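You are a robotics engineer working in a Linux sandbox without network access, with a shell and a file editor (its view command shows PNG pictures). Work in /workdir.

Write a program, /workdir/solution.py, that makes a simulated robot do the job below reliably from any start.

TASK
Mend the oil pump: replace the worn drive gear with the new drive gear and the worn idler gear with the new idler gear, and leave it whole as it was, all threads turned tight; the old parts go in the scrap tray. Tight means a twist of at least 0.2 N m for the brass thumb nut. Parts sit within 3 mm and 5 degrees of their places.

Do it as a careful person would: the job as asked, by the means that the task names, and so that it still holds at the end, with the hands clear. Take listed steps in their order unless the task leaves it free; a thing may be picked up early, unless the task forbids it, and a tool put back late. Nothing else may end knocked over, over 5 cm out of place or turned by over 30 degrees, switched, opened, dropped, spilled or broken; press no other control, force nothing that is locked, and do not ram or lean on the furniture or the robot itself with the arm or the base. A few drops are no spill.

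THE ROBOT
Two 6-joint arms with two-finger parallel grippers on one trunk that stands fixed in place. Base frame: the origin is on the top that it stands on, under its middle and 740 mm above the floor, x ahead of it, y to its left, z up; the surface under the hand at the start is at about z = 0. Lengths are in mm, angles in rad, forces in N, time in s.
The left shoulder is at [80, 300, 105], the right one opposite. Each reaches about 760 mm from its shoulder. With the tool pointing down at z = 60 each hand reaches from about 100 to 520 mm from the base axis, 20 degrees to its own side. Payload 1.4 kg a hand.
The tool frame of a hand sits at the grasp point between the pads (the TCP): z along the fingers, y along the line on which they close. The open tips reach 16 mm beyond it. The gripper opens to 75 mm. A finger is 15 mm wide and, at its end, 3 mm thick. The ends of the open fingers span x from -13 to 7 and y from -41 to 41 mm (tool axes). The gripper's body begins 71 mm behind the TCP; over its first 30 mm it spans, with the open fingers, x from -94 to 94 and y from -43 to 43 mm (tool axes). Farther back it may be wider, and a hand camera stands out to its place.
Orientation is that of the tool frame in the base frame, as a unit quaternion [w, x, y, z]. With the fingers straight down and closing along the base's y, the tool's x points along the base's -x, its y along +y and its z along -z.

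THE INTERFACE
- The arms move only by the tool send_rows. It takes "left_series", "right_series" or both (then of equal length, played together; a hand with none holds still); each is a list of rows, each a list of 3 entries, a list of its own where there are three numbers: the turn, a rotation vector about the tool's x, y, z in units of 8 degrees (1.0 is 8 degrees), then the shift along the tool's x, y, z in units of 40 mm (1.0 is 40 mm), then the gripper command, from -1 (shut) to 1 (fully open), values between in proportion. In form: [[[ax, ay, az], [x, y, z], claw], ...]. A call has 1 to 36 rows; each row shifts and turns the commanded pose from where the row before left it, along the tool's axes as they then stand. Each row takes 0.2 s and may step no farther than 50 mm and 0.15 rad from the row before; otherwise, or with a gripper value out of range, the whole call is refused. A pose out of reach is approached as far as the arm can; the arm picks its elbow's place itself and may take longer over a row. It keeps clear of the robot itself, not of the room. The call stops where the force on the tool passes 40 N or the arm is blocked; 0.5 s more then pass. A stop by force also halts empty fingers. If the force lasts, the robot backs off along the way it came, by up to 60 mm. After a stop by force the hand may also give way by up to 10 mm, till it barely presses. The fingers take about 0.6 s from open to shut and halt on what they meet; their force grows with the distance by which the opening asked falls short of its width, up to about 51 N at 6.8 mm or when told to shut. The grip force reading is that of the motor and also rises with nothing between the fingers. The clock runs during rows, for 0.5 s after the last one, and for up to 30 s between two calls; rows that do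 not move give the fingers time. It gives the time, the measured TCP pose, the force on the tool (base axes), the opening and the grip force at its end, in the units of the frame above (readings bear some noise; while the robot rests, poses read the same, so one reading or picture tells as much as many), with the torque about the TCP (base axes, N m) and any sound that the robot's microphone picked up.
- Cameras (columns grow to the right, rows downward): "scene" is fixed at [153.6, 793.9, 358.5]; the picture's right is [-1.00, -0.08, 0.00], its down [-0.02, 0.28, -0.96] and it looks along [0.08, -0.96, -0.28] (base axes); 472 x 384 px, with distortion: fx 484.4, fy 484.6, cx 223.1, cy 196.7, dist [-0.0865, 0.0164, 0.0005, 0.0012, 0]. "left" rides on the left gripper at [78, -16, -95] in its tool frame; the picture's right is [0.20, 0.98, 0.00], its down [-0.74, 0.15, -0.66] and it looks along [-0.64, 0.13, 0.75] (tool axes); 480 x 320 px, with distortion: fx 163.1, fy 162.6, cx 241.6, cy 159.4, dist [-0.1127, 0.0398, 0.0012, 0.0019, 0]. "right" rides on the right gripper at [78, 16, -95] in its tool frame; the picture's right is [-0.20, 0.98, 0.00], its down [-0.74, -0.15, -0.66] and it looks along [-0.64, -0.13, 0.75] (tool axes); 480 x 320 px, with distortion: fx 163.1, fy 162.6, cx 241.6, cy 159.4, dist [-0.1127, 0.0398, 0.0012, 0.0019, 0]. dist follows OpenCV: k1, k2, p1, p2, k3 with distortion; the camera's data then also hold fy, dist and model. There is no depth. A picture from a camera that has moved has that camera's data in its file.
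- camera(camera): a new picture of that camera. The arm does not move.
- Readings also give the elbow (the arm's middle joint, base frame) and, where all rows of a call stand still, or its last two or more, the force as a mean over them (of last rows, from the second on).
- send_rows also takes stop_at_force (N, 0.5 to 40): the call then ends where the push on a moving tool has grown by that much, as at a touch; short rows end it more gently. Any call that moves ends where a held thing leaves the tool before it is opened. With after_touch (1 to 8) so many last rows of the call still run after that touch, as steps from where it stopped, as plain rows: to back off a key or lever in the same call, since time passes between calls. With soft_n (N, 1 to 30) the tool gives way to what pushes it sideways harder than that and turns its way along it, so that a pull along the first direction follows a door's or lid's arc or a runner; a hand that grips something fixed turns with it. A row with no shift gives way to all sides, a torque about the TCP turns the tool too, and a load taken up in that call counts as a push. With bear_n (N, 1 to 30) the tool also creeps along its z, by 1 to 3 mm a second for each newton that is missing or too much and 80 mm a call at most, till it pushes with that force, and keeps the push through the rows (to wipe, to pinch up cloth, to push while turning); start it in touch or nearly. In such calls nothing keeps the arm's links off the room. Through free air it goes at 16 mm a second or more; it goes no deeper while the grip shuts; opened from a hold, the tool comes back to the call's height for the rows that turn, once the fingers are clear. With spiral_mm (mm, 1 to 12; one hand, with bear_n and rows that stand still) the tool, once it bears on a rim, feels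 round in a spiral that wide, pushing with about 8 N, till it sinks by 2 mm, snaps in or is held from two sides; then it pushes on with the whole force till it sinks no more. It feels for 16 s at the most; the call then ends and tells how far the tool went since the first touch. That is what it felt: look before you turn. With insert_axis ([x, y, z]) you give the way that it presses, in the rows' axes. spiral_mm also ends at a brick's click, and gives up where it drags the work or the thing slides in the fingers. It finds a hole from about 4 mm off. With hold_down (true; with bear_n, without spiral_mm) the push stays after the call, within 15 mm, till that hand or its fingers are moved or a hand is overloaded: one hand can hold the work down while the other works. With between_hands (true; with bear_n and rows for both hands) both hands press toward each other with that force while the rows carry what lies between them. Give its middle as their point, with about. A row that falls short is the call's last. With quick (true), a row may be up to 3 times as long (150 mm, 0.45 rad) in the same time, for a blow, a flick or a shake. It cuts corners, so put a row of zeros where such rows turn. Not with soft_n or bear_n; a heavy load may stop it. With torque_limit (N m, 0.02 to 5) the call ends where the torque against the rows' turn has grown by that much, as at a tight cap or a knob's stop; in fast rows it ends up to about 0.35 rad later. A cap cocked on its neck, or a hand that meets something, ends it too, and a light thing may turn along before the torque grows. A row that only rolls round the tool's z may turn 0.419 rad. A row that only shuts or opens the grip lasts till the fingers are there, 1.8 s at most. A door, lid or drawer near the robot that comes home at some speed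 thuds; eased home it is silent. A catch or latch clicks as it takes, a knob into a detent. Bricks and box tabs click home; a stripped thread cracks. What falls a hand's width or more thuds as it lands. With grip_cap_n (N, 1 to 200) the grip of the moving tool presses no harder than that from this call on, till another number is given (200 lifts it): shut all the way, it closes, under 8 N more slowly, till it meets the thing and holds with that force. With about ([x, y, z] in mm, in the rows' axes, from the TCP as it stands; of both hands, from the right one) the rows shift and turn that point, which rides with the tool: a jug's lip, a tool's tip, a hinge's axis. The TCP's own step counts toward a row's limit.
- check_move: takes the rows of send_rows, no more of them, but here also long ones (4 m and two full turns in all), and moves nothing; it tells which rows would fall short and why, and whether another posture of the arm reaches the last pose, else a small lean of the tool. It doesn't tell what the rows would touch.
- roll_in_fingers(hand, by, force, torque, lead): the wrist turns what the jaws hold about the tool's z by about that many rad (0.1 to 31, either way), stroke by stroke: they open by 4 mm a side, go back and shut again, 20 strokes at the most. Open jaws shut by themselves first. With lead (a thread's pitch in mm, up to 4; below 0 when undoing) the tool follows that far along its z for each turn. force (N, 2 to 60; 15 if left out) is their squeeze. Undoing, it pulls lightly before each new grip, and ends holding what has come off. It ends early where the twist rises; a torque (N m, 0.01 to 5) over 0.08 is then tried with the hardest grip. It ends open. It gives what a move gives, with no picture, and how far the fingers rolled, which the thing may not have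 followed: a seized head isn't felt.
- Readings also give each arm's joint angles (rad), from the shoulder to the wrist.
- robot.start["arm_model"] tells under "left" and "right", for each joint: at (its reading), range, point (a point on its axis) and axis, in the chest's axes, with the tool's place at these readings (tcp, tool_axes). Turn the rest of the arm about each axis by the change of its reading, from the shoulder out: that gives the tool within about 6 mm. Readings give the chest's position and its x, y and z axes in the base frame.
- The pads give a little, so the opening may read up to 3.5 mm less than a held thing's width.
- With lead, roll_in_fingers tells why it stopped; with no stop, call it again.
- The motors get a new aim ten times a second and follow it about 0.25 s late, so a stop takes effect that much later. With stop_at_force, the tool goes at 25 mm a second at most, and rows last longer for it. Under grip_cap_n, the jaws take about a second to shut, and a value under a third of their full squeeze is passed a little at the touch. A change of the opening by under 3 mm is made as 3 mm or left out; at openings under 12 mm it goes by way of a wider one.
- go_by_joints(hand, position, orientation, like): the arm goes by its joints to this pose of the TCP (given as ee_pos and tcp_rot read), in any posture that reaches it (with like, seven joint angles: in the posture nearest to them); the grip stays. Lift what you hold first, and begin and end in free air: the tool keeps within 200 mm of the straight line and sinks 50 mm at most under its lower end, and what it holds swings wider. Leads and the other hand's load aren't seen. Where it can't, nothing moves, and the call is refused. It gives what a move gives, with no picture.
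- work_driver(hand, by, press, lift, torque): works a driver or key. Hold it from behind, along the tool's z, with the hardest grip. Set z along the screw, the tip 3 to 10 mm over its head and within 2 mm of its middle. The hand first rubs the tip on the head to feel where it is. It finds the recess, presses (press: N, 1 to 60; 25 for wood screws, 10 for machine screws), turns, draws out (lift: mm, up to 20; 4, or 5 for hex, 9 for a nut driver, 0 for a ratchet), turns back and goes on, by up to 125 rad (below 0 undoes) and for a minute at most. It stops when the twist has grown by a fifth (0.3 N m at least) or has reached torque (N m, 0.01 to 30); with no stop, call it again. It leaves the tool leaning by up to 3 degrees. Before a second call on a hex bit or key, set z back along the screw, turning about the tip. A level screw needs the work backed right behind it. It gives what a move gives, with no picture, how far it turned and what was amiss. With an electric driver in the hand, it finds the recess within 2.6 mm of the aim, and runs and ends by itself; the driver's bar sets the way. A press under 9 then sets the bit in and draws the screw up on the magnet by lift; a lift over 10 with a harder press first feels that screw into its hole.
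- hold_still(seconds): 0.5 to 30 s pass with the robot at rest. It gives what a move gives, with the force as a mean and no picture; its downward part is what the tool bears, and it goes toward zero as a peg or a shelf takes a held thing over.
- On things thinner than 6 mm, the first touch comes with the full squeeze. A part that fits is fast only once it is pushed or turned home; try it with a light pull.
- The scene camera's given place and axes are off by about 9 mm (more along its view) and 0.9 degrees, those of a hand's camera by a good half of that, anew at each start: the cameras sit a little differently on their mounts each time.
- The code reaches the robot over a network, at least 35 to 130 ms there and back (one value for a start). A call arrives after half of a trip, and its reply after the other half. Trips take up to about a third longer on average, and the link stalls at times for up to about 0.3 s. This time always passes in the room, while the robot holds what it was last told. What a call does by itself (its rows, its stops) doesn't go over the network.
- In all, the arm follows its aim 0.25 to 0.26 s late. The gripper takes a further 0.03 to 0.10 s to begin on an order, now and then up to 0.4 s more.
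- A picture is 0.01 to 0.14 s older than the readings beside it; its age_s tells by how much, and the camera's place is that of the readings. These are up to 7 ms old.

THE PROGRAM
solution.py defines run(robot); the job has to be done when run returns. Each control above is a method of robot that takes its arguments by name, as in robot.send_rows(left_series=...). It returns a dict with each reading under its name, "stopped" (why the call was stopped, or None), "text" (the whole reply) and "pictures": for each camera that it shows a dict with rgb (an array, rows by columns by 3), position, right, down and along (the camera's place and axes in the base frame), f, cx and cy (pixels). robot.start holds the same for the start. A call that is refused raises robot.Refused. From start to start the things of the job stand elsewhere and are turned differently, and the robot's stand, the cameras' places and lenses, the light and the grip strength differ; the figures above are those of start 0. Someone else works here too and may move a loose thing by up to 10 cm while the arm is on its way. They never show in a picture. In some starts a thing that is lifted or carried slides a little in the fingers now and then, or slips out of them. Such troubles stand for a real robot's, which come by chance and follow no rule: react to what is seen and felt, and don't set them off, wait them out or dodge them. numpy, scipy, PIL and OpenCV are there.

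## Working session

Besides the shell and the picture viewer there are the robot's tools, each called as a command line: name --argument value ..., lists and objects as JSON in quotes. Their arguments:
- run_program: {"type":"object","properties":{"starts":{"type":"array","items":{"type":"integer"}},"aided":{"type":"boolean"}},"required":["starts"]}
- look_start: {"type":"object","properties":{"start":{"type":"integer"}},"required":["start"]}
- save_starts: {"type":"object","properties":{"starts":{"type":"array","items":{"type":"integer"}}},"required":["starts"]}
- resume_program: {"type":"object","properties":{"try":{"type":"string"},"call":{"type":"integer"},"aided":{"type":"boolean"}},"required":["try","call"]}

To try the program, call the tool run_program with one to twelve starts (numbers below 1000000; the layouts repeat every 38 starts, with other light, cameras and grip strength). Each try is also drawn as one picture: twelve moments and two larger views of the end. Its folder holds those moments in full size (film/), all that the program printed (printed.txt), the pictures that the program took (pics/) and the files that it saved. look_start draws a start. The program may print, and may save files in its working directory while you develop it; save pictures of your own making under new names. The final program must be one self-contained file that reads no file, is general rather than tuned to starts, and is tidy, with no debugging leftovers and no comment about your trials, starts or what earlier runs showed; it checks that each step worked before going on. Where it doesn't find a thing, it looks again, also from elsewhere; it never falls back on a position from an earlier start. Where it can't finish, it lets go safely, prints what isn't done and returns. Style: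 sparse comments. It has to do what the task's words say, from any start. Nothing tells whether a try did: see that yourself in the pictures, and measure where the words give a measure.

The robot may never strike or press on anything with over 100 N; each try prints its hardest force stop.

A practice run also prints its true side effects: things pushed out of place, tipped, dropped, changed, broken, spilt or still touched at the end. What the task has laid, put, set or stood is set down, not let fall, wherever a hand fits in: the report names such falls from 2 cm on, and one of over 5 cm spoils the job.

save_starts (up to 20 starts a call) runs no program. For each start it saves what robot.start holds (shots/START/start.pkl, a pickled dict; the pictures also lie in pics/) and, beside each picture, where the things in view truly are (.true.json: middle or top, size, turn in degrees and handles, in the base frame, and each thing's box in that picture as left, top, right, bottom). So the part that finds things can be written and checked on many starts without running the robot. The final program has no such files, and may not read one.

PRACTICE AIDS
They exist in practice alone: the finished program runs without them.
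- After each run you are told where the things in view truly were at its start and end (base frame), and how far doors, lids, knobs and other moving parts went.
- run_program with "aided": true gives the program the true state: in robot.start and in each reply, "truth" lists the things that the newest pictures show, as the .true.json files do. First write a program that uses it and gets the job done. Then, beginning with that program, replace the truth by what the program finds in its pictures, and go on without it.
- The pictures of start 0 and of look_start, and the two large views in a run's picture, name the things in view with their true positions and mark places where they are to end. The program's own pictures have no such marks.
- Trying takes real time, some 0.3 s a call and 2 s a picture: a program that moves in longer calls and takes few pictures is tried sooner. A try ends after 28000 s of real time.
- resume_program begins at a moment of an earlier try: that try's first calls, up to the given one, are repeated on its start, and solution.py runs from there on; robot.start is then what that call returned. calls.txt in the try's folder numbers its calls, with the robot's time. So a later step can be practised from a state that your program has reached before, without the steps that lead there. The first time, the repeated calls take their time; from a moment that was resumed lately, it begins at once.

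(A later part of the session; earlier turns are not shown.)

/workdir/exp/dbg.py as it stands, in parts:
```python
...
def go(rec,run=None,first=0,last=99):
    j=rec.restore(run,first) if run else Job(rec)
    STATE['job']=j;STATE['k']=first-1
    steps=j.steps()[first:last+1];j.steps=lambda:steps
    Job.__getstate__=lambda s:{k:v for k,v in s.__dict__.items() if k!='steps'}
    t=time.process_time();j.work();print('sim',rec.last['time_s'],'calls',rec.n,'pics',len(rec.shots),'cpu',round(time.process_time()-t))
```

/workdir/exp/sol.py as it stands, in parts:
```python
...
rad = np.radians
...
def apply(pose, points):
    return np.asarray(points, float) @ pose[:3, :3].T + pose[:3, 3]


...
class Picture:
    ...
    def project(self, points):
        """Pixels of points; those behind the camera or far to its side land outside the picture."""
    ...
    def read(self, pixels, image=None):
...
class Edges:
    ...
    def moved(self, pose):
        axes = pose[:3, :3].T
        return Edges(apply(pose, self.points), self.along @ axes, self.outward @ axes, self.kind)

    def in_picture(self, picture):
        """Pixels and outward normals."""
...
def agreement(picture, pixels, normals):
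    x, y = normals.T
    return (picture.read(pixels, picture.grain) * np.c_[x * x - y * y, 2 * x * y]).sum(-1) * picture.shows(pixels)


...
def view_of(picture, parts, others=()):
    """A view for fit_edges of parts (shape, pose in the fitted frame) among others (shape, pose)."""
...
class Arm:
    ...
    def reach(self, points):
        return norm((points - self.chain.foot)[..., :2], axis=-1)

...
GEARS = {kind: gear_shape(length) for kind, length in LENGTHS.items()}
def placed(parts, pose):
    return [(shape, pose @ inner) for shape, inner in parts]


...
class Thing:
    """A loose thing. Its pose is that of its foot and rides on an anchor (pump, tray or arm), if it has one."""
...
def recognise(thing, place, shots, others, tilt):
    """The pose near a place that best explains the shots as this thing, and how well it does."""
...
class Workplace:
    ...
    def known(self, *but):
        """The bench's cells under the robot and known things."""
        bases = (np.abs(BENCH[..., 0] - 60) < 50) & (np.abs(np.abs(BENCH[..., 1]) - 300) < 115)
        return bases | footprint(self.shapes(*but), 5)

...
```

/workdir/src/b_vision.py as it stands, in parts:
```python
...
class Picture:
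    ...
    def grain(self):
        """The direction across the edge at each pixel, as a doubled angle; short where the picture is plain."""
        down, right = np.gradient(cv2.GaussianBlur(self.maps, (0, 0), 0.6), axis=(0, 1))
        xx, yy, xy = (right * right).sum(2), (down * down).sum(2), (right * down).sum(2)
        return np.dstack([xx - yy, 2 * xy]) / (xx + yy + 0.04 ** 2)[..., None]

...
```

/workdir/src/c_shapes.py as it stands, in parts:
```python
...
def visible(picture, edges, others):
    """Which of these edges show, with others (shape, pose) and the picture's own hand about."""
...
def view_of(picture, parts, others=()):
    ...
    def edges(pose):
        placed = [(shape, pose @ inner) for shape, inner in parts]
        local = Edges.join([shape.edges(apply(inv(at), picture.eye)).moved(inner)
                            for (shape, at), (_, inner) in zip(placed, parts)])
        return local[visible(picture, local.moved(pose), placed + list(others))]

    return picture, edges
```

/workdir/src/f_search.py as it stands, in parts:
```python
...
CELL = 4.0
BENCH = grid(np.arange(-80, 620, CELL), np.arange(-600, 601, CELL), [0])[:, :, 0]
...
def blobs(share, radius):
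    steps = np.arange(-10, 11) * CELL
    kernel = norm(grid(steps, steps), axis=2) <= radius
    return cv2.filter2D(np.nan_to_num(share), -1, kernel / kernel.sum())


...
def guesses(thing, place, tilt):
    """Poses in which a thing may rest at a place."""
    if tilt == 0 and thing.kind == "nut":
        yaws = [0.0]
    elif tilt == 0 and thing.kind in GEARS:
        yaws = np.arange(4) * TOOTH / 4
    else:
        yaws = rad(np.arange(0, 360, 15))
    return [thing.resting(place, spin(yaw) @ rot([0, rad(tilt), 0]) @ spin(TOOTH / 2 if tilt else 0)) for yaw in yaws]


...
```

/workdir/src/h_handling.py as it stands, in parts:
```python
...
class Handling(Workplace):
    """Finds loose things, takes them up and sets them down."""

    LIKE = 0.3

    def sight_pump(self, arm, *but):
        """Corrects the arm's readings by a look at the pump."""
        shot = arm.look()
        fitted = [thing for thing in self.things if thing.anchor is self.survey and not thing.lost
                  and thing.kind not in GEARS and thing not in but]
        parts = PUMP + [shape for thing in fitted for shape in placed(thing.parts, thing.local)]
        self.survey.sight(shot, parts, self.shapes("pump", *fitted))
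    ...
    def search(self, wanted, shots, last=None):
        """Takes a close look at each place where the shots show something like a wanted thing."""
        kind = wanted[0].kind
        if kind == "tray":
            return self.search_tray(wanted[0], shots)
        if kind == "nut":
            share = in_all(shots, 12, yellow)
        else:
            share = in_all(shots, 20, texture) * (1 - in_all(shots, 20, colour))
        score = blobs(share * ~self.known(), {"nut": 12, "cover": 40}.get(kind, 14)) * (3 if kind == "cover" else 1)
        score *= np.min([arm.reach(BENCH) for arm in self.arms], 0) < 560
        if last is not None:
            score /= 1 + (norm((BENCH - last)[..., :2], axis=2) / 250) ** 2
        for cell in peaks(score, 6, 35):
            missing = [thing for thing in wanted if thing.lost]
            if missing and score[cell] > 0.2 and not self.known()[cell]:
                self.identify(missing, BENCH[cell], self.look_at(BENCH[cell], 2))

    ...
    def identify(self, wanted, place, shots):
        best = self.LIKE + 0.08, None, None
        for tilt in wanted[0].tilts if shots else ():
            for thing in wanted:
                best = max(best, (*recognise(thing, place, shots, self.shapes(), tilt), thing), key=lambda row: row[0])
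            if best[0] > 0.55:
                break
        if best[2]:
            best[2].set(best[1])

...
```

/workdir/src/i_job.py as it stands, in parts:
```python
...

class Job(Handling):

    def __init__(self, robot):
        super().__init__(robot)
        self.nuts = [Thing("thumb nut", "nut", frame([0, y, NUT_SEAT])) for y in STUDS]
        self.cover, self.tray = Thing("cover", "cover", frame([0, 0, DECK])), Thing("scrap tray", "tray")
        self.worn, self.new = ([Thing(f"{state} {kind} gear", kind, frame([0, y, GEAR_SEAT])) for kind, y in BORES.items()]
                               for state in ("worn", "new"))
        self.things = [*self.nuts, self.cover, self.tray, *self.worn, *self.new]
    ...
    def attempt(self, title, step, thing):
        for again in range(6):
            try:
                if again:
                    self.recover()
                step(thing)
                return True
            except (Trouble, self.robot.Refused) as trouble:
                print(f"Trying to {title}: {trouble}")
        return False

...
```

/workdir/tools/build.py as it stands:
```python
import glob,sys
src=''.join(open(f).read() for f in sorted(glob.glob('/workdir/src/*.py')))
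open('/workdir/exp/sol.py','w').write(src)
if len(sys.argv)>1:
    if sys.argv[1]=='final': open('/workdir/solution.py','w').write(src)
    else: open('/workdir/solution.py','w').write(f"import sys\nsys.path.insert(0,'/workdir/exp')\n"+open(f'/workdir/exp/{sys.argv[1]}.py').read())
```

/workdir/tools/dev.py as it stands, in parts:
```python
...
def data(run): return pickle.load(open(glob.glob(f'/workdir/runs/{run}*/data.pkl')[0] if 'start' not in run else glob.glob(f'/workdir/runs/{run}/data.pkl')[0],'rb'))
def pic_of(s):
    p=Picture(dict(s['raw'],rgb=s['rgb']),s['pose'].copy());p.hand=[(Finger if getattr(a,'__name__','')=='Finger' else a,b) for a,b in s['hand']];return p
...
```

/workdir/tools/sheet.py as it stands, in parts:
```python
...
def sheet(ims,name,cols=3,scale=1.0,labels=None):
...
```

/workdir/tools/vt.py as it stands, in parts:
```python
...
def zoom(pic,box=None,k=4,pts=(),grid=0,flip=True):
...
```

run_program --starts '[12,17]' --aided true

```text
start 12: the program ran to its end; ended at 2147 s after 851 calls; force stops 0; side effects: none; picture: runs/030_start12/film.png
truly, at the start (base frame, mm): new drive gear middle [125.0, 30.0, 19.0], turned 7.0 degrees; new idler gear middle [112.0, -80.0, 25.0], turned -165.0 degrees; pump cover middle [170.0, -100.0, 79.0], turned -90.0 degrees; brass thumb nut middle [170.0, -38.0, 95.0], turned -90.0 degrees; brass thumb nut middle [170.0, -162.0, 95.0], turned -90.0 degrees; worn drive gear middle [170.0, -84.0, 69.0], turned -90.0 degrees; scrap tray top [228.0, -403.0, 4.0], turned -69.0 degrees; scrap tray middle [228.0, -403.0, 15.0], turned -69.0 degrees; leaflet middle [411.0, -69.0, 133.0], turned -87.0 degrees
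truly, at the end (base frame, mm): new drive gear middle [125.0, 30.0, 19.0], turned 7.0 degrees; new idler gear middle [112.0, -80.0, 25.0], turned -165.0 degrees; pump cover middle [170.0, -100.0, 79.0], turned -90.0 degrees; brass thumb nut middle [170.0, -38.0, 95.0], turned -90.0 degrees; brass thumb nut middle [170.0, -162.0, 95.0], turned -90.0 degrees; worn drive gear middle [170.0, -84.0, 69.0], turned -90.0 degrees; scrap tray top [228.0, -403.0, 4.0], turned -69.0 degrees; scrap tray middle [228.0, -403.0, 15.0], turned -69.0 degrees; exhaust valve box middle [-90.0, -500.0, 14.0], turned -96.0 degrees; leaflet middle [411.0, -69.0, 133.0], turned -87.0 degrees
Trying to find the pump, the tray and the new gears: cannot find the new drive gear
Trying to find the pump, the tray and the new gears: cannot find the new drive gear
Trying to find the pump, the tray and the new gears: cannot find the new drive gear
Trying to find the pump, the tray and the new gears: no free way for the right hand
Trying to find the pump, the tray and the new gears: cannot find the new drive gear
Trying to find the pump, the tray and the new gears: cannot find the new drive gear
Not done: find the pump, the tray and the new gears
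sim 2146.6 calls 851 pics 320 cpu 365

start 17: the program ran to its end; ended at 126 s after 62 calls; force stops 0; side effects: none; picture: runs/030_start17/film.png
truly, at the start (base frame, mm): new drive gear middle [3.0, 90.0, 34.0], turned -14.0 degrees; new idler gear middle [84.0, 72.0, 25.0], turned -159.0 degrees; pump cover middle [170.0, -100.0, 79.0], turned -90.0 degrees; brass thumb nut middle [170.0, -38.0, 95.0], turned -90.0 degrees; brass thumb nut middle [170.0, -162.0, 95.0], turned -90.0 degrees; worn drive gear middle [170.0, -84.0, 69.0], turned -90.0 degrees; scrap tray top [238.0, -338.0, 4.0], turned -60.0 degrees; leaflet middle [530.0, -186.0, 133.0], turned -86.0 degrees; scrap tray middle [238.0, -338.0, 15.0], turned -60.0 degrees
truly, at the end (base frame, mm): new drive gear middle [3.0, 90.0, 34.0], turned -14.0 degrees; new idler gear middle [84.0, 72.0, 25.0], turned -159.0 degrees; pump cover middle [170.0, -100.0, 79.0], turned -90.0 degrees; brass thumb nut middle [170.0, -38.0, 95.0], turned -90.0 degrees; brass thumb nut middle [170.0, -162.0, 95.0], turned -90.0 degrees; worn drive gear middle [170.0, -84.0, 69.0], turned -90.0 degrees; scrap tray top [238.0, -338.0, 4.0], turned -60.0 degrees; scrap tray middle [238.0, -338.0, 15.0], turned -60.0 degrees; exhaust valve box middle [-90.0, -500.0, 14.0], turned -96.0 degrees; leaflet middle [530.0, -186.0, 133.0], turned -86.0 degrees
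The pump is mended.
sim 125.9 calls 62 pics 23 cpu 16
```

```bash
cd /workdir && cat runs/030_start17/log.txt; head -50 runs/030_start12/log.txt
```

```text
[0 0] STEP find the pump, the tray and the new gears
[53 98]   recognise #20 new drive gear 0 [84. 72.] 0.33 [82.7 68.8  2.3  0.1  0.1 21.3] 0.3s
[53 98]   recognise #20 new idler gear 0 [84. 72.] 0.38 [82.6 68.7  2.1  0.1  0.1 21.3] 0.3s
[53 98]   recognise #20 new drive gear 90 [84. 72.] 0.12 [65.3 53.6 23.6 43.3 37.5 58.8] 1.4s
[53 98]   recognise #20 new idler gear 90 [84. 72.] 0.13 [64.7 53.8 22.8 41.4 39.6 61.7] 1.4s
[53 98]   recognise #20 new drive gear 37 [84. 72.] 0.15 [  93.6   84.6   -0.5  -18.6  -29.  -104.7] 1.2s
[53 98]   recognise #20 new idler gear 37 [84. 72.] 0.18 [  93.5   84.5   -1.   -18.7  -29.1 -104.6] 1.2s
[59 114]   recognise #22 new drive gear 0 [  4. 100.] 0.46 [ 0.  88.7  5.4  0.2  0.2 22.8] 0.3s
[59 114]   recognise #22 new drive gear 90 [  4. 100.] 0.23 [-17.6 103.7  24.6  37.5 -43.3 -31.1] 1.5s
[59 114]   recognise #22 new drive gear 37 [  4. 100.] 0.13 [   9.1   99.    14.6  -17.1  -29.9 -101.9] 1.3s
[59 114] STEP clear the hands
[62 126] PRINT The pump is mended.
[0 0] STEP find the pump, the tray and the new gears
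[52 99]   recognise #20 new drive gear 0 [104. -72.] 0.35 [111.7 -78.6  -4.6  -0.1  -0.1  16.4] 0.4s
[52 99]   recognise #20 new idler gear 0 [104. -72.] 0.40 [111.7 -78.5  -4.7  -0.   -0.1  16.8] 0.3s
[52 99]   recognise #20 new drive gear 90 [104. -72.] 0.19 [110.3 -60.3   9.5  -0.6 -57.3 -72.6] 1.6s
[52 99]   recognise #20 new idler gear 90 [104. -72.] 0.20 [ 109.8 -104.1    9.2    0.6   57.3  107.3] 1.5s
[52 99]   recognise #20 new drive gear 37 [104. -72.] 0.13 [ 94.9 -78.4  -0.9  34.4   0.3  18.6] 1.3s
[52 99]   recognise #20 new idler gear 37 [104. -72.] 0.25 [ 130.8  -78.    -8.8  -34.5   -0.6 -161. ] 1.2s
[59 126]   recognise #22 new drive gear 0 [ -80. -552.] 0.03 [ -77.1 -529.8  -15.9   -0.    -0.    28.8] 0.3s
[59 126]   recognise #22 new drive gear 90 [ -80. -552.] 0.19 [ -98.6 -538.1   12.6   55.7  -13.3    4.6] 1.5s
[59 126]   recognise #22 new drive gear 37 [ -80. -552.] 0.09 [ -77.  -542.9  -13.     0.6   34.5  107. ] 1.3s
[66 145]   recognise #24 new drive gear 0 [128.  36.] 0.09 [123.   41.5  -2.7   0.1  -0.1   8.6] 0.4s
[66 145]   recognise #24 new drive gear 90 [128.  36.] 0.37 [122.   64.2  20.4   6.7 -56.9 -65.2] 2.0s
[66 145]   recognise #24 new drive gear 37 [128.  36.] 0.17 [124.5  56.5   3.1  -2.4 -34.4 -76. ] 1.6s
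[73 165]   recognise #26 new drive gear 0 [560. 464.] -0.03 [573.3 462.4  18.5   0.    0.   10.2] 0.3s
[73 165]   recognise #26 new drive gear 90 [560. 464.] 0.08 [563.8 441.8  39.1  27.9  50.1  78.9] 1.4s
[73 165]   recognise #26 new drive gear 37 [560. 464.] 0.35 [561.8 463.1  25.2  34.5  -0.1  17.8] 1.4s
[106 242]   recognise #40 new drive gear 0 [ -80. -540.] 0.02 [ -76.9 -526.7   -8.     0.     0.     0.4] 0.4s
[106 242]   recognise #40 new drive gear 90 [ -80. -540.] 0.17 [ -98.4 -531.3   11.1   57.3    1.5   19.5] 1.8s
[106 242]   recognise #40 new drive gear 37 [ -80. -540.] 0.12 [ -78.1 -540.9   -5.2    8.1   33.5   94.4] 1.6s
[113 264]   recognise #42 new drive gear 0 [132.  32.] 0.10 [122.4  42.7  -5.7   0.    0.    7.7] 0.4s
[113 264]   recognise #42 new drive gear 90 [132.  32.] 0.33 [122.5  65.1  19.5   6.  -57.  -66. ] 1.7s
[113 264]   recognise #42 new drive gear 37 [132.  32.] 0.10 [121.   56.9   0.3   9.6 -33.1 -55.9] 1.5s
[119 283]   recognise #44 new drive gear 0 [  88. -600.] -0.04 [ 100.8 -588.9    5.4   -0.    -0.    26.8] 0.4s
[119 283]   recognise #44 new drive gear 90 [  88. -600.] 0.02 [ 126.7 -577.2   33.2  -40.2  -40.8 -116.5] 1.9s
[119 283]   recognise #44 new drive gear 37 [  88. -600.] 0.01 [  95.8 -590.2   15.8   34.5   -0.2   17.7] 1.6s
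[123 298]   recognise #45 new drive gear 0 [528. 124.] 0.02 [498.2 122.7 -19.6  -0.   -0.   -0.2] 0.3s
[123 298]   recognise #45 new drive gear 90 [528. 124.] 0.05 [518.3  97.8  11.4 -29.2  49.3 138.6] 0.6s
[123 298]   recognise #45 new drive gear 37 [528. 124.] 0.10 [496.1 133.8 -15.6   0.1 -34.5 -71.9] 0.6s
[157 378]   recognise #59 new drive gear 0 [ -80. -544.] 0.02 [ -76.9 -528.8  -11.4    0.     0.1   18.7] 0.4s
[157 378]   recognise #59 new drive gear 90 [ -80. -544.] 0.18 [ -99.9 -535.    15.4   55.4  -14.5    3.3] 2.1s
[157 378]   recognise #59 new drive gear 37 [ -80. -544.] 0.11 [ -79.2 -540.2   -8.1    9.1   33.3   92.7] 1.5s
[163 393]   recognise #61 new drive gear 0 [ -72. -508.] 0.05 [ -76.9 -499.7   -8.2   -0.1   -0.     8.5] 0.4s
[163 393]   recognise #61 new drive gear 90 [ -72. -508.] 0.17 [ -56.7 -498.8    6.2  -57.3    0.7 -162.8] 1.9s
[163 393]   recognise #61 new drive gear 37 [ -72. -508.] 0.09 [ -70.  -495.6    3.3  -10.3  -32.9  -89.4] 1.7s
[170 416]   recognise #63 new drive gear 0 [128.  20.] 0.09 [120.7  30.9   2.7   0.   -0.    1. ] 0.4s
[170 416]   recognise #63 new drive gear 90 [128.  20.] 0.25 [121.1  61.3  26.7   2.5 -57.2 -69.5] 2.4s
[170 416]   recognise #63 new drive gear 37 [128.  20.] 0.07 [ 131.7   35.2    4.6  -33.6   -7.2 -149.9] 1.7s
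[204 496]   recognise #77 new drive gear 0 [128.  32.] 0.06 [121.3  40.5  -2.9  -0.   -0.1   3.3] 0.7s
[204 496]   recognise #77 new drive gear 90 [128.  32.] 0.36 [121.1  64.6  21.6   6.6 -56.9 -65.5] 1.8s
[204 496]   recognise #77 new drive gear 37 [128.  32.] 0.16 [124.   54.    2.7  -1.6 -34.5 -74.7] 1.6s
[211 520]   recognise #79 new drive gear 0 [180. 140.] -0.05 [178.7 135.4   3.6  -0.1   0.   -2. ] 0.6s
[211 520]   recognise #79 new drive gear 90 [180. 140.] 0.20 [177.7 162.4  18.5  -0.5 -57.3 -72.5] 2.2s
[211 520]   recognise #79 new drive gear 37 [180. 140.] 0.13 [188.  121.8   7.5   0.2  34.5 107.5] 1.7s
[217 536]   recognise #81 new drive gear 0 [-48. 264.] -0.29 [-24.5 259.8  13.5  -0.   -0.    8.2] 0.5s
[217 536]   recognise #81 new drive gear 90 [-48. 264.] -0.33 [-21.5 285.1  33.1  16.9 -54.7 -54.8] 2.2s
[217 536]   recognise #81 new drive gear 37 [-48. 264.] 0.03 [-16.9 276.9  17.5  -0.4 -34.5 -72.7] 1.9s
[217 536] PRINT Trying to find the pump, the tray and the new gears: cannot find the new drive gear
[252 619]   recognise #95 new drive gear 0 [ -80. -544.] 0.03 [ -80.2 -528.6  -12.2   -0.1    0.    29.1] 0.5s
[252 619]   recognise #95 new drive gear 90 [ -80. -544.] 0.17 [ -98.8 -532.     9.6   57.2    2.3   20.3] 1.7s
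[252 619]   recognise #95 new drive gear 37 [ -80. -544.] 0.10 [ -77.3 -545.8   -5.6   -7.3   33.8  119.9] 1.6s
```

```bash
cd /workdir && cat >> tools/dev.py <<'E'
def overlay(s,parts,pose,others=(),r=36,k=5,both=True):
    p=pic_of(s);e=view_of(p,parts,others)[1](pose).moved(pose);px,n=e.in_picture(p);a=agreement(p,px,n)
    c=p.project(apply(pose,np.vstack([q.cloud for q,_ in parts]).mean(0)));c=np.clip(c,[r,r],p.size-r).astype(int);box=(c[0]-r,c[1]-r,c[0]+r,c[1]+r)
    d=dict(rgb=(255*(p.rgb/255.)**.7).astype(np.uint8))
    o=zoom(d,box,k,[(px[a>.3],(0,255,0)),(px[a<=.3],(255,0,0))])
    return np.hstack([zoom(d,box,k),o]) if both else o
def context(s,*skip):
    o=list(POLE)+(placed(PUMP,s['pump']) if s['pump'] is not None else [])
    for n,k,pose,lost,anc in s['things']:
        if not lost and n not in skip: o+=placed(KINDS[k].parts,pose)
    return o
E
cat > /tmp/v.py <<'E'
exec(open('/workdir/tools/dev.py').read())
ims=[]
for run,idx,kind,place,tilt in (('030_start17',(19,20),'idler',(84,72),0),('030_start17',(21,22),'drive',(4,100),0),('030_start12',(19,20),'idler',(104,-72),0),('030_start12',(23,24),'drive',(128,36),90),('030_start12',(25,26),'drive',(560,464),37)):
    d=data(run)['shots'];t=Thing('g',kind)
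    for i in idx:
        s=d[i];o=context(s);sc,pose=recognise(t,np.array([*place,0.]),[pic_of(s)],o,tilt);print(round(sc,2),pose[:3,3]);ims.append(overlay(s,t.parts,pose,o,k=5))
sheet(ims,'a',2,1)
E
python3 /tmp/v.py
```

```text
0.21 [83.41 68.98 -0.4 ]
0.55 [82.56 68.8   2.16]
0.53 [ 3.23 89.7   5.69]
0.38 [ 0.06 88.87  5.62]
0.48 [113.58 -79.76   4.74]
0.32 [111.7  -78.54  -4.71]
0.29 [121.7   65.51  22.47]
0.45 [121.95  64.2   20.41]
0.36 [563.62 463.62  24.84]
0.35 [562.44 455.39  24.78]
```

View /workdir/view/a.png

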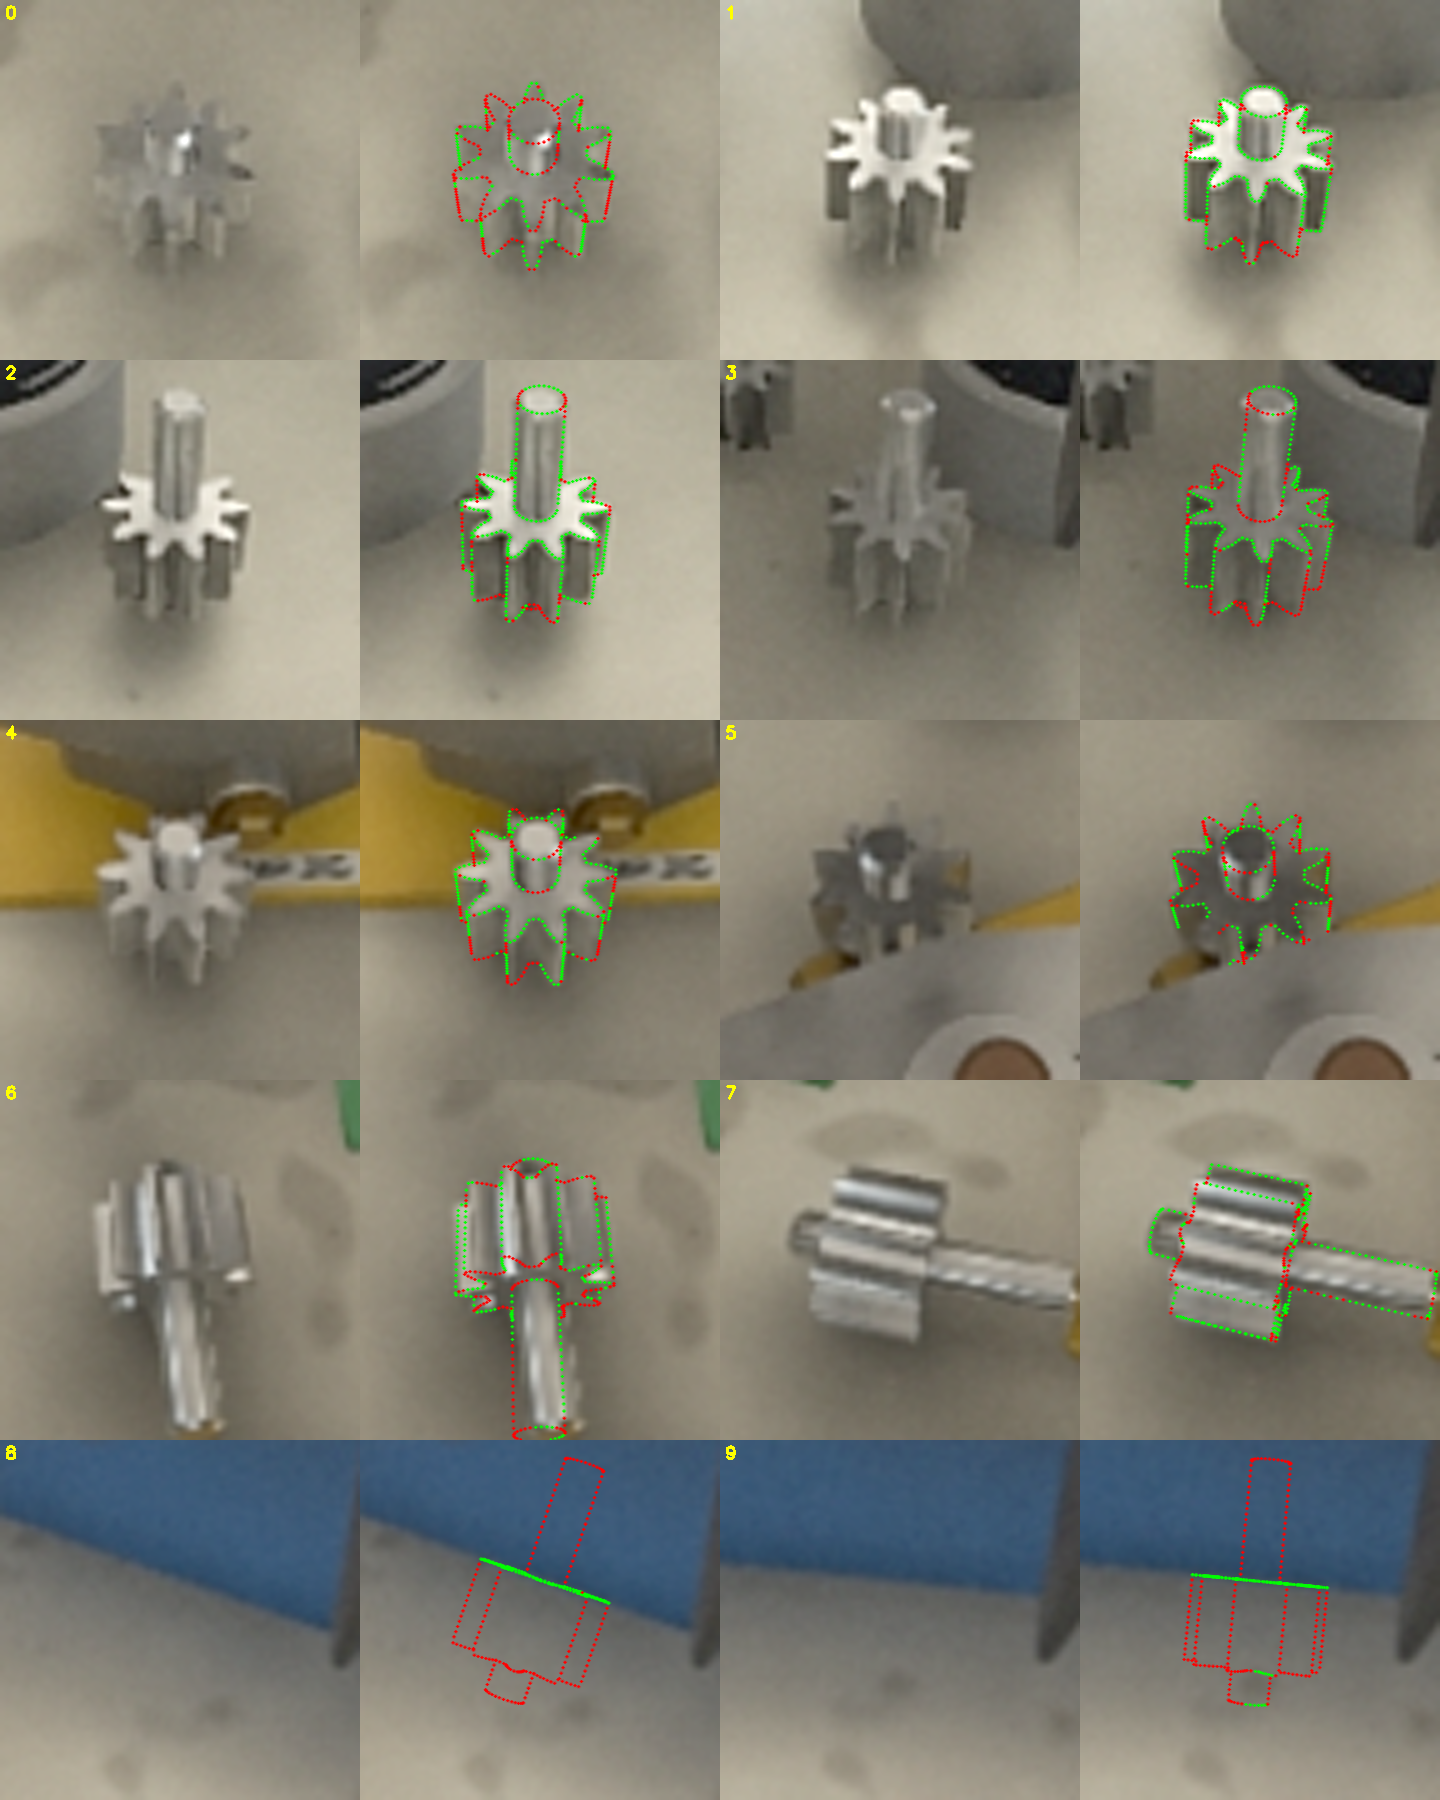

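```bash
cd /workdir && python3 - <<'E'
s=open('src/b_vision.py').read()
s=s.replace('''(xx + yy + 0.04 ** 2)[..., None]''','''(xx + yy + 3 * np.percentile(xx + yy, 30) + 0.01 ** 2)[..., None]''')
open('src/b_vision.py','w').write(s)
s=open('src/c_shapes.py').read()
s=s.replace('''        return local[visible(picture, local.moved(pose), placed + list(others))]
''','''        local = local[visible(picture, local.moved(pose), placed + list(others))]
        pixels = picture.project(apply(pose, local.points)).round() @ [1, 1000]
        return local[np.sort(np.unique(pixels, return_index=True)[1])]
''')
open('src/c_shapes.py','w').write(s)
s=open('src/h_handling.py').read()
s=s.replace('''        score = blobs(share * ~self.known(), {"nut": 12, "cover": 40}.get(kind, 14)) * (3 if kind == "cover" else 1)
        score *= np.min([arm.reach(BENCH) for arm in self.arms], 0) < 560
''','''        radius = {"nut": 12, "cover": 40}.get(kind, 14)
        share = share * ~self.known()
        score = (blobs(share, radius) - 0.7 * blobs(share, 2.8 * radius)) * (3 if kind == "cover" else 1)
        score *= (np.min([arm.reach(BENCH) for arm in self.arms], 0) < 540) & (BENCH[..., 0] > -45)
''').replace('score[cell] > 0.2 and','score[cell] > 0.15 and')
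open('src/h_handling.py','w').write(s)
s=open('src/f_search.py').read()
s=s.replace('steps = np.arange(-10, 11) * CELL','steps = np.arange(-30, 31) * CELL').replace('rad(np.arange(0, 360, 15))','rad(np.arange(0, 360, 10))')
open('src/f_search.py','w').write(s)
E
python3 tools/build.py; cat > /tmp/v.py <<'E'
exec(open('/workdir/tools/dev.py').read())
for run,idx,kind,place,tilt in (('030_start17',(19,20),'idler',(84,72),0),('030_start17',(21,22),'drive',(4,100),0),('030_start12',(19,20),'idler',(104,-72),0),('030_start12',(23,24),'drive',(128,36),90),('030_start12',(25,26),'drive',(560,464),37),('030_start12',(78,79),'drive',(180,140),37),('030_start12',(21,22),'drive',(-80,-552),37)):
    d=data(run)['shots'];print(kind,tilt,end=': ')
    for tl in (0,90,37):
      for k in GEARS:
        t=Thing('g',k);sc,pose=recognise(t,np.array([*place,0.]),[pic_of(d[i]) for i in idx],context(d[idx[0]]),tl);print(k[0],tl,round(sc,2),end=' | ')
    print()
E
python3 /tmp/v.py
```

```text
idler 0: d 0 0.37 | i 0 0.45 | d 90 0.17 | i 90 0.12 | d 37 0.18 | i 37 0.16 | 
drive 0: d 0 0.5 | i 0 0.43 | d 90 0.16 | i 90 0.16 | d 37 0.19 | i 37 0.17 | 
idler 0: d 0 0.39 | i 0 0.43 | d 90 0.17 | i 90 0.17 | d 37 0.18 | i 37 0.29 | 
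drive 90: d 0 0.11 | i 0 0.06 | d 90 0.43 | i 90 0.34 | d 37 0.1 | i 37 0.12 | 
drive 37: d 0 -0.03 | i 0 0.03 | d 90 0.13 | i 90 0.09 | d 37 0.06 | i 37 0.07 | 
drive 37: d 0 -0.03 | i 0 -0.13 | d 90 0.16 | i 90 0.11 | d 37 0.07 | i 37 0.07 | 
drive 37: d 0 0.02 | i 0 -0.02 | d 90 0.14 | i 90 0.19 | d 37 0.1 | i 37 0.11 | 
```

```bash
cd /workdir && sed -i 's/    LIKE = 0.3$/    LIKE = 0.2/; s/best = self.LIKE + 0.08, None, None/best = 0.27, None, None/; s/if best\[0\] > 0.55:/if best[0] > 0.45:/' src/h_handling.py && sed -i 's/for again in range(6):/for again in range(self.TRIES):/; s/^class Job(Handling):$/class Job(Handling):\n    """The steps of the repair, each tried again after a mishap."""\n\n    TRIES = 6/' src/i_job.py && cat > exp/y.py <<'E'
from dbg import *
Job.TRIES=3
@guarded
def run(rec): go(rec)
E
python3 tools/build.py y; head -12 src/i_job.py
```

```text
# ---------------------------------------------------------------- the job

class Job(Handling):
    """The steps of the repair, each tried again after a mishap."""

    TRIES = 6

    def __init__(self, robot):
        super().__init__(robot)
        self.nuts = [Thing("thumb nut", "nut", frame([0, y, NUT_SEAT])) for y in STUDS]
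```

run_program --starts '[0,15]' --aided true

```text
start 0: the program ran to its end; ended at 1127 s after 741 calls; force stops 0; side effects: none; picture: runs/031_start0/film.png
truly, at the start (base frame, mm): new drive gear middle [261.0, 268.0, 34.0], turned -5.0 degrees; new idler gear middle [192.0, -234.0, 25.0], turned -59.0 degrees; pump cover middle [270.0, -100.0, 79.0], turned -90.0 degrees; brass thumb nut middle [270.0, -38.0, 95.0], turned -90.0 degrees; brass thumb nut middle [270.0, -162.0, 95.0], turned -90.0 degrees; worn drive gear middle [270.0, -84.0, 69.0], turned -90.0 degrees; scrap tray middle [203.0, -424.0, 15.0], turned -101.0 degrees; leaflet middle [521.0, -12.0, 133.0], turned -102.0 degrees
truly, at the end (base frame, mm): new drive gear middle [270.0, -84.0, 69.0], turned -18.0 degrees; new idler gear middle [270.0, -116.0, 60.0], turned 73.0 degrees; pump cover middle [270.0, -100.0, 79.0], turned -90.0 degrees; brass thumb nut middle [270.0, -38.0, 95.0], turned -83.0 degrees; brass thumb nut middle [270.0, -162.0, 95.0], turned 4.0 degrees; worn drive gear middle [193.0, -396.0, 38.0], turned 97.0 degrees; worn idler gear middle [217.0, -461.0, 29.0], turned 174.0 degrees; scrap tray top [203.0, -424.0, 4.0], turned -101.0 degrees; scrap tray middle [203.0, -424.0, 15.0], turned -101.0 degrees; exhaust valve box middle [10.0, -500.0, 14.0], turned -96.0 degrees
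Trying to screw a thumb nut tight: the right arm was stopped: out of reach
The pump is mended.
sim 1126.7 calls 741 pics 90 cpu 45

start 15: the program ran to its end; ended at 981 s after 518 calls; force stops 0; side effects: none; picture: runs/031_start15/film.png
truly, at the start (base frame, mm): new drive gear middle [265.0, 327.0, 34.0], turned -155.0 degrees; new idler gear middle [98.0, 101.0, 25.0], turned -66.0 degrees; pump cover middle [220.0, -50.0, 79.0], turned -90.0 degrees; brass thumb nut middle [220.0, 12.0, 95.0], turned -90.0 degrees; brass thumb nut middle [220.0, -112.0, 95.0], turned -90.0 degrees; worn drive gear middle [220.0, -34.0, 69.0], turned -90.0 degrees; scrap tray top [299.0, -317.0, 4.0], turned -71.0 degrees; scrap tray middle [299.0, -317.0, 15.0], turned -71.0 degrees; leaflet middle [513.0, 24.0, 133.0], turned -96.0 degrees
truly, at the end (base frame, mm): new drive gear middle [220.0, -34.0, 69.0], turned 91.0 degrees; pump cover middle [220.0, -50.0, 79.0], turned -90.0 degrees; brass thumb nut middle [220.0, 12.0, 95.0], turned 34.0 degrees; brass thumb nut middle [220.0, -112.0, 95.0], turned 136.0 degrees; worn drive gear middle [276.0, -295.0, 38.0], turned -175.0 degrees; worn idler gear middle [328.0, -340.0, 29.0], turned -144.0 degrees; scrap tray top [299.0, -317.0, 4.0], turned -71.0 degrees; scrap tray middle [299.0, -317.0, 15.0], turned -71.0 degrees; exhaust valve box middle [-40.0, -450.0, 14.0], turned -96.0 degrees
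The pump is mended.
sim 980.8 calls 518 pics 91 cpu 56
```

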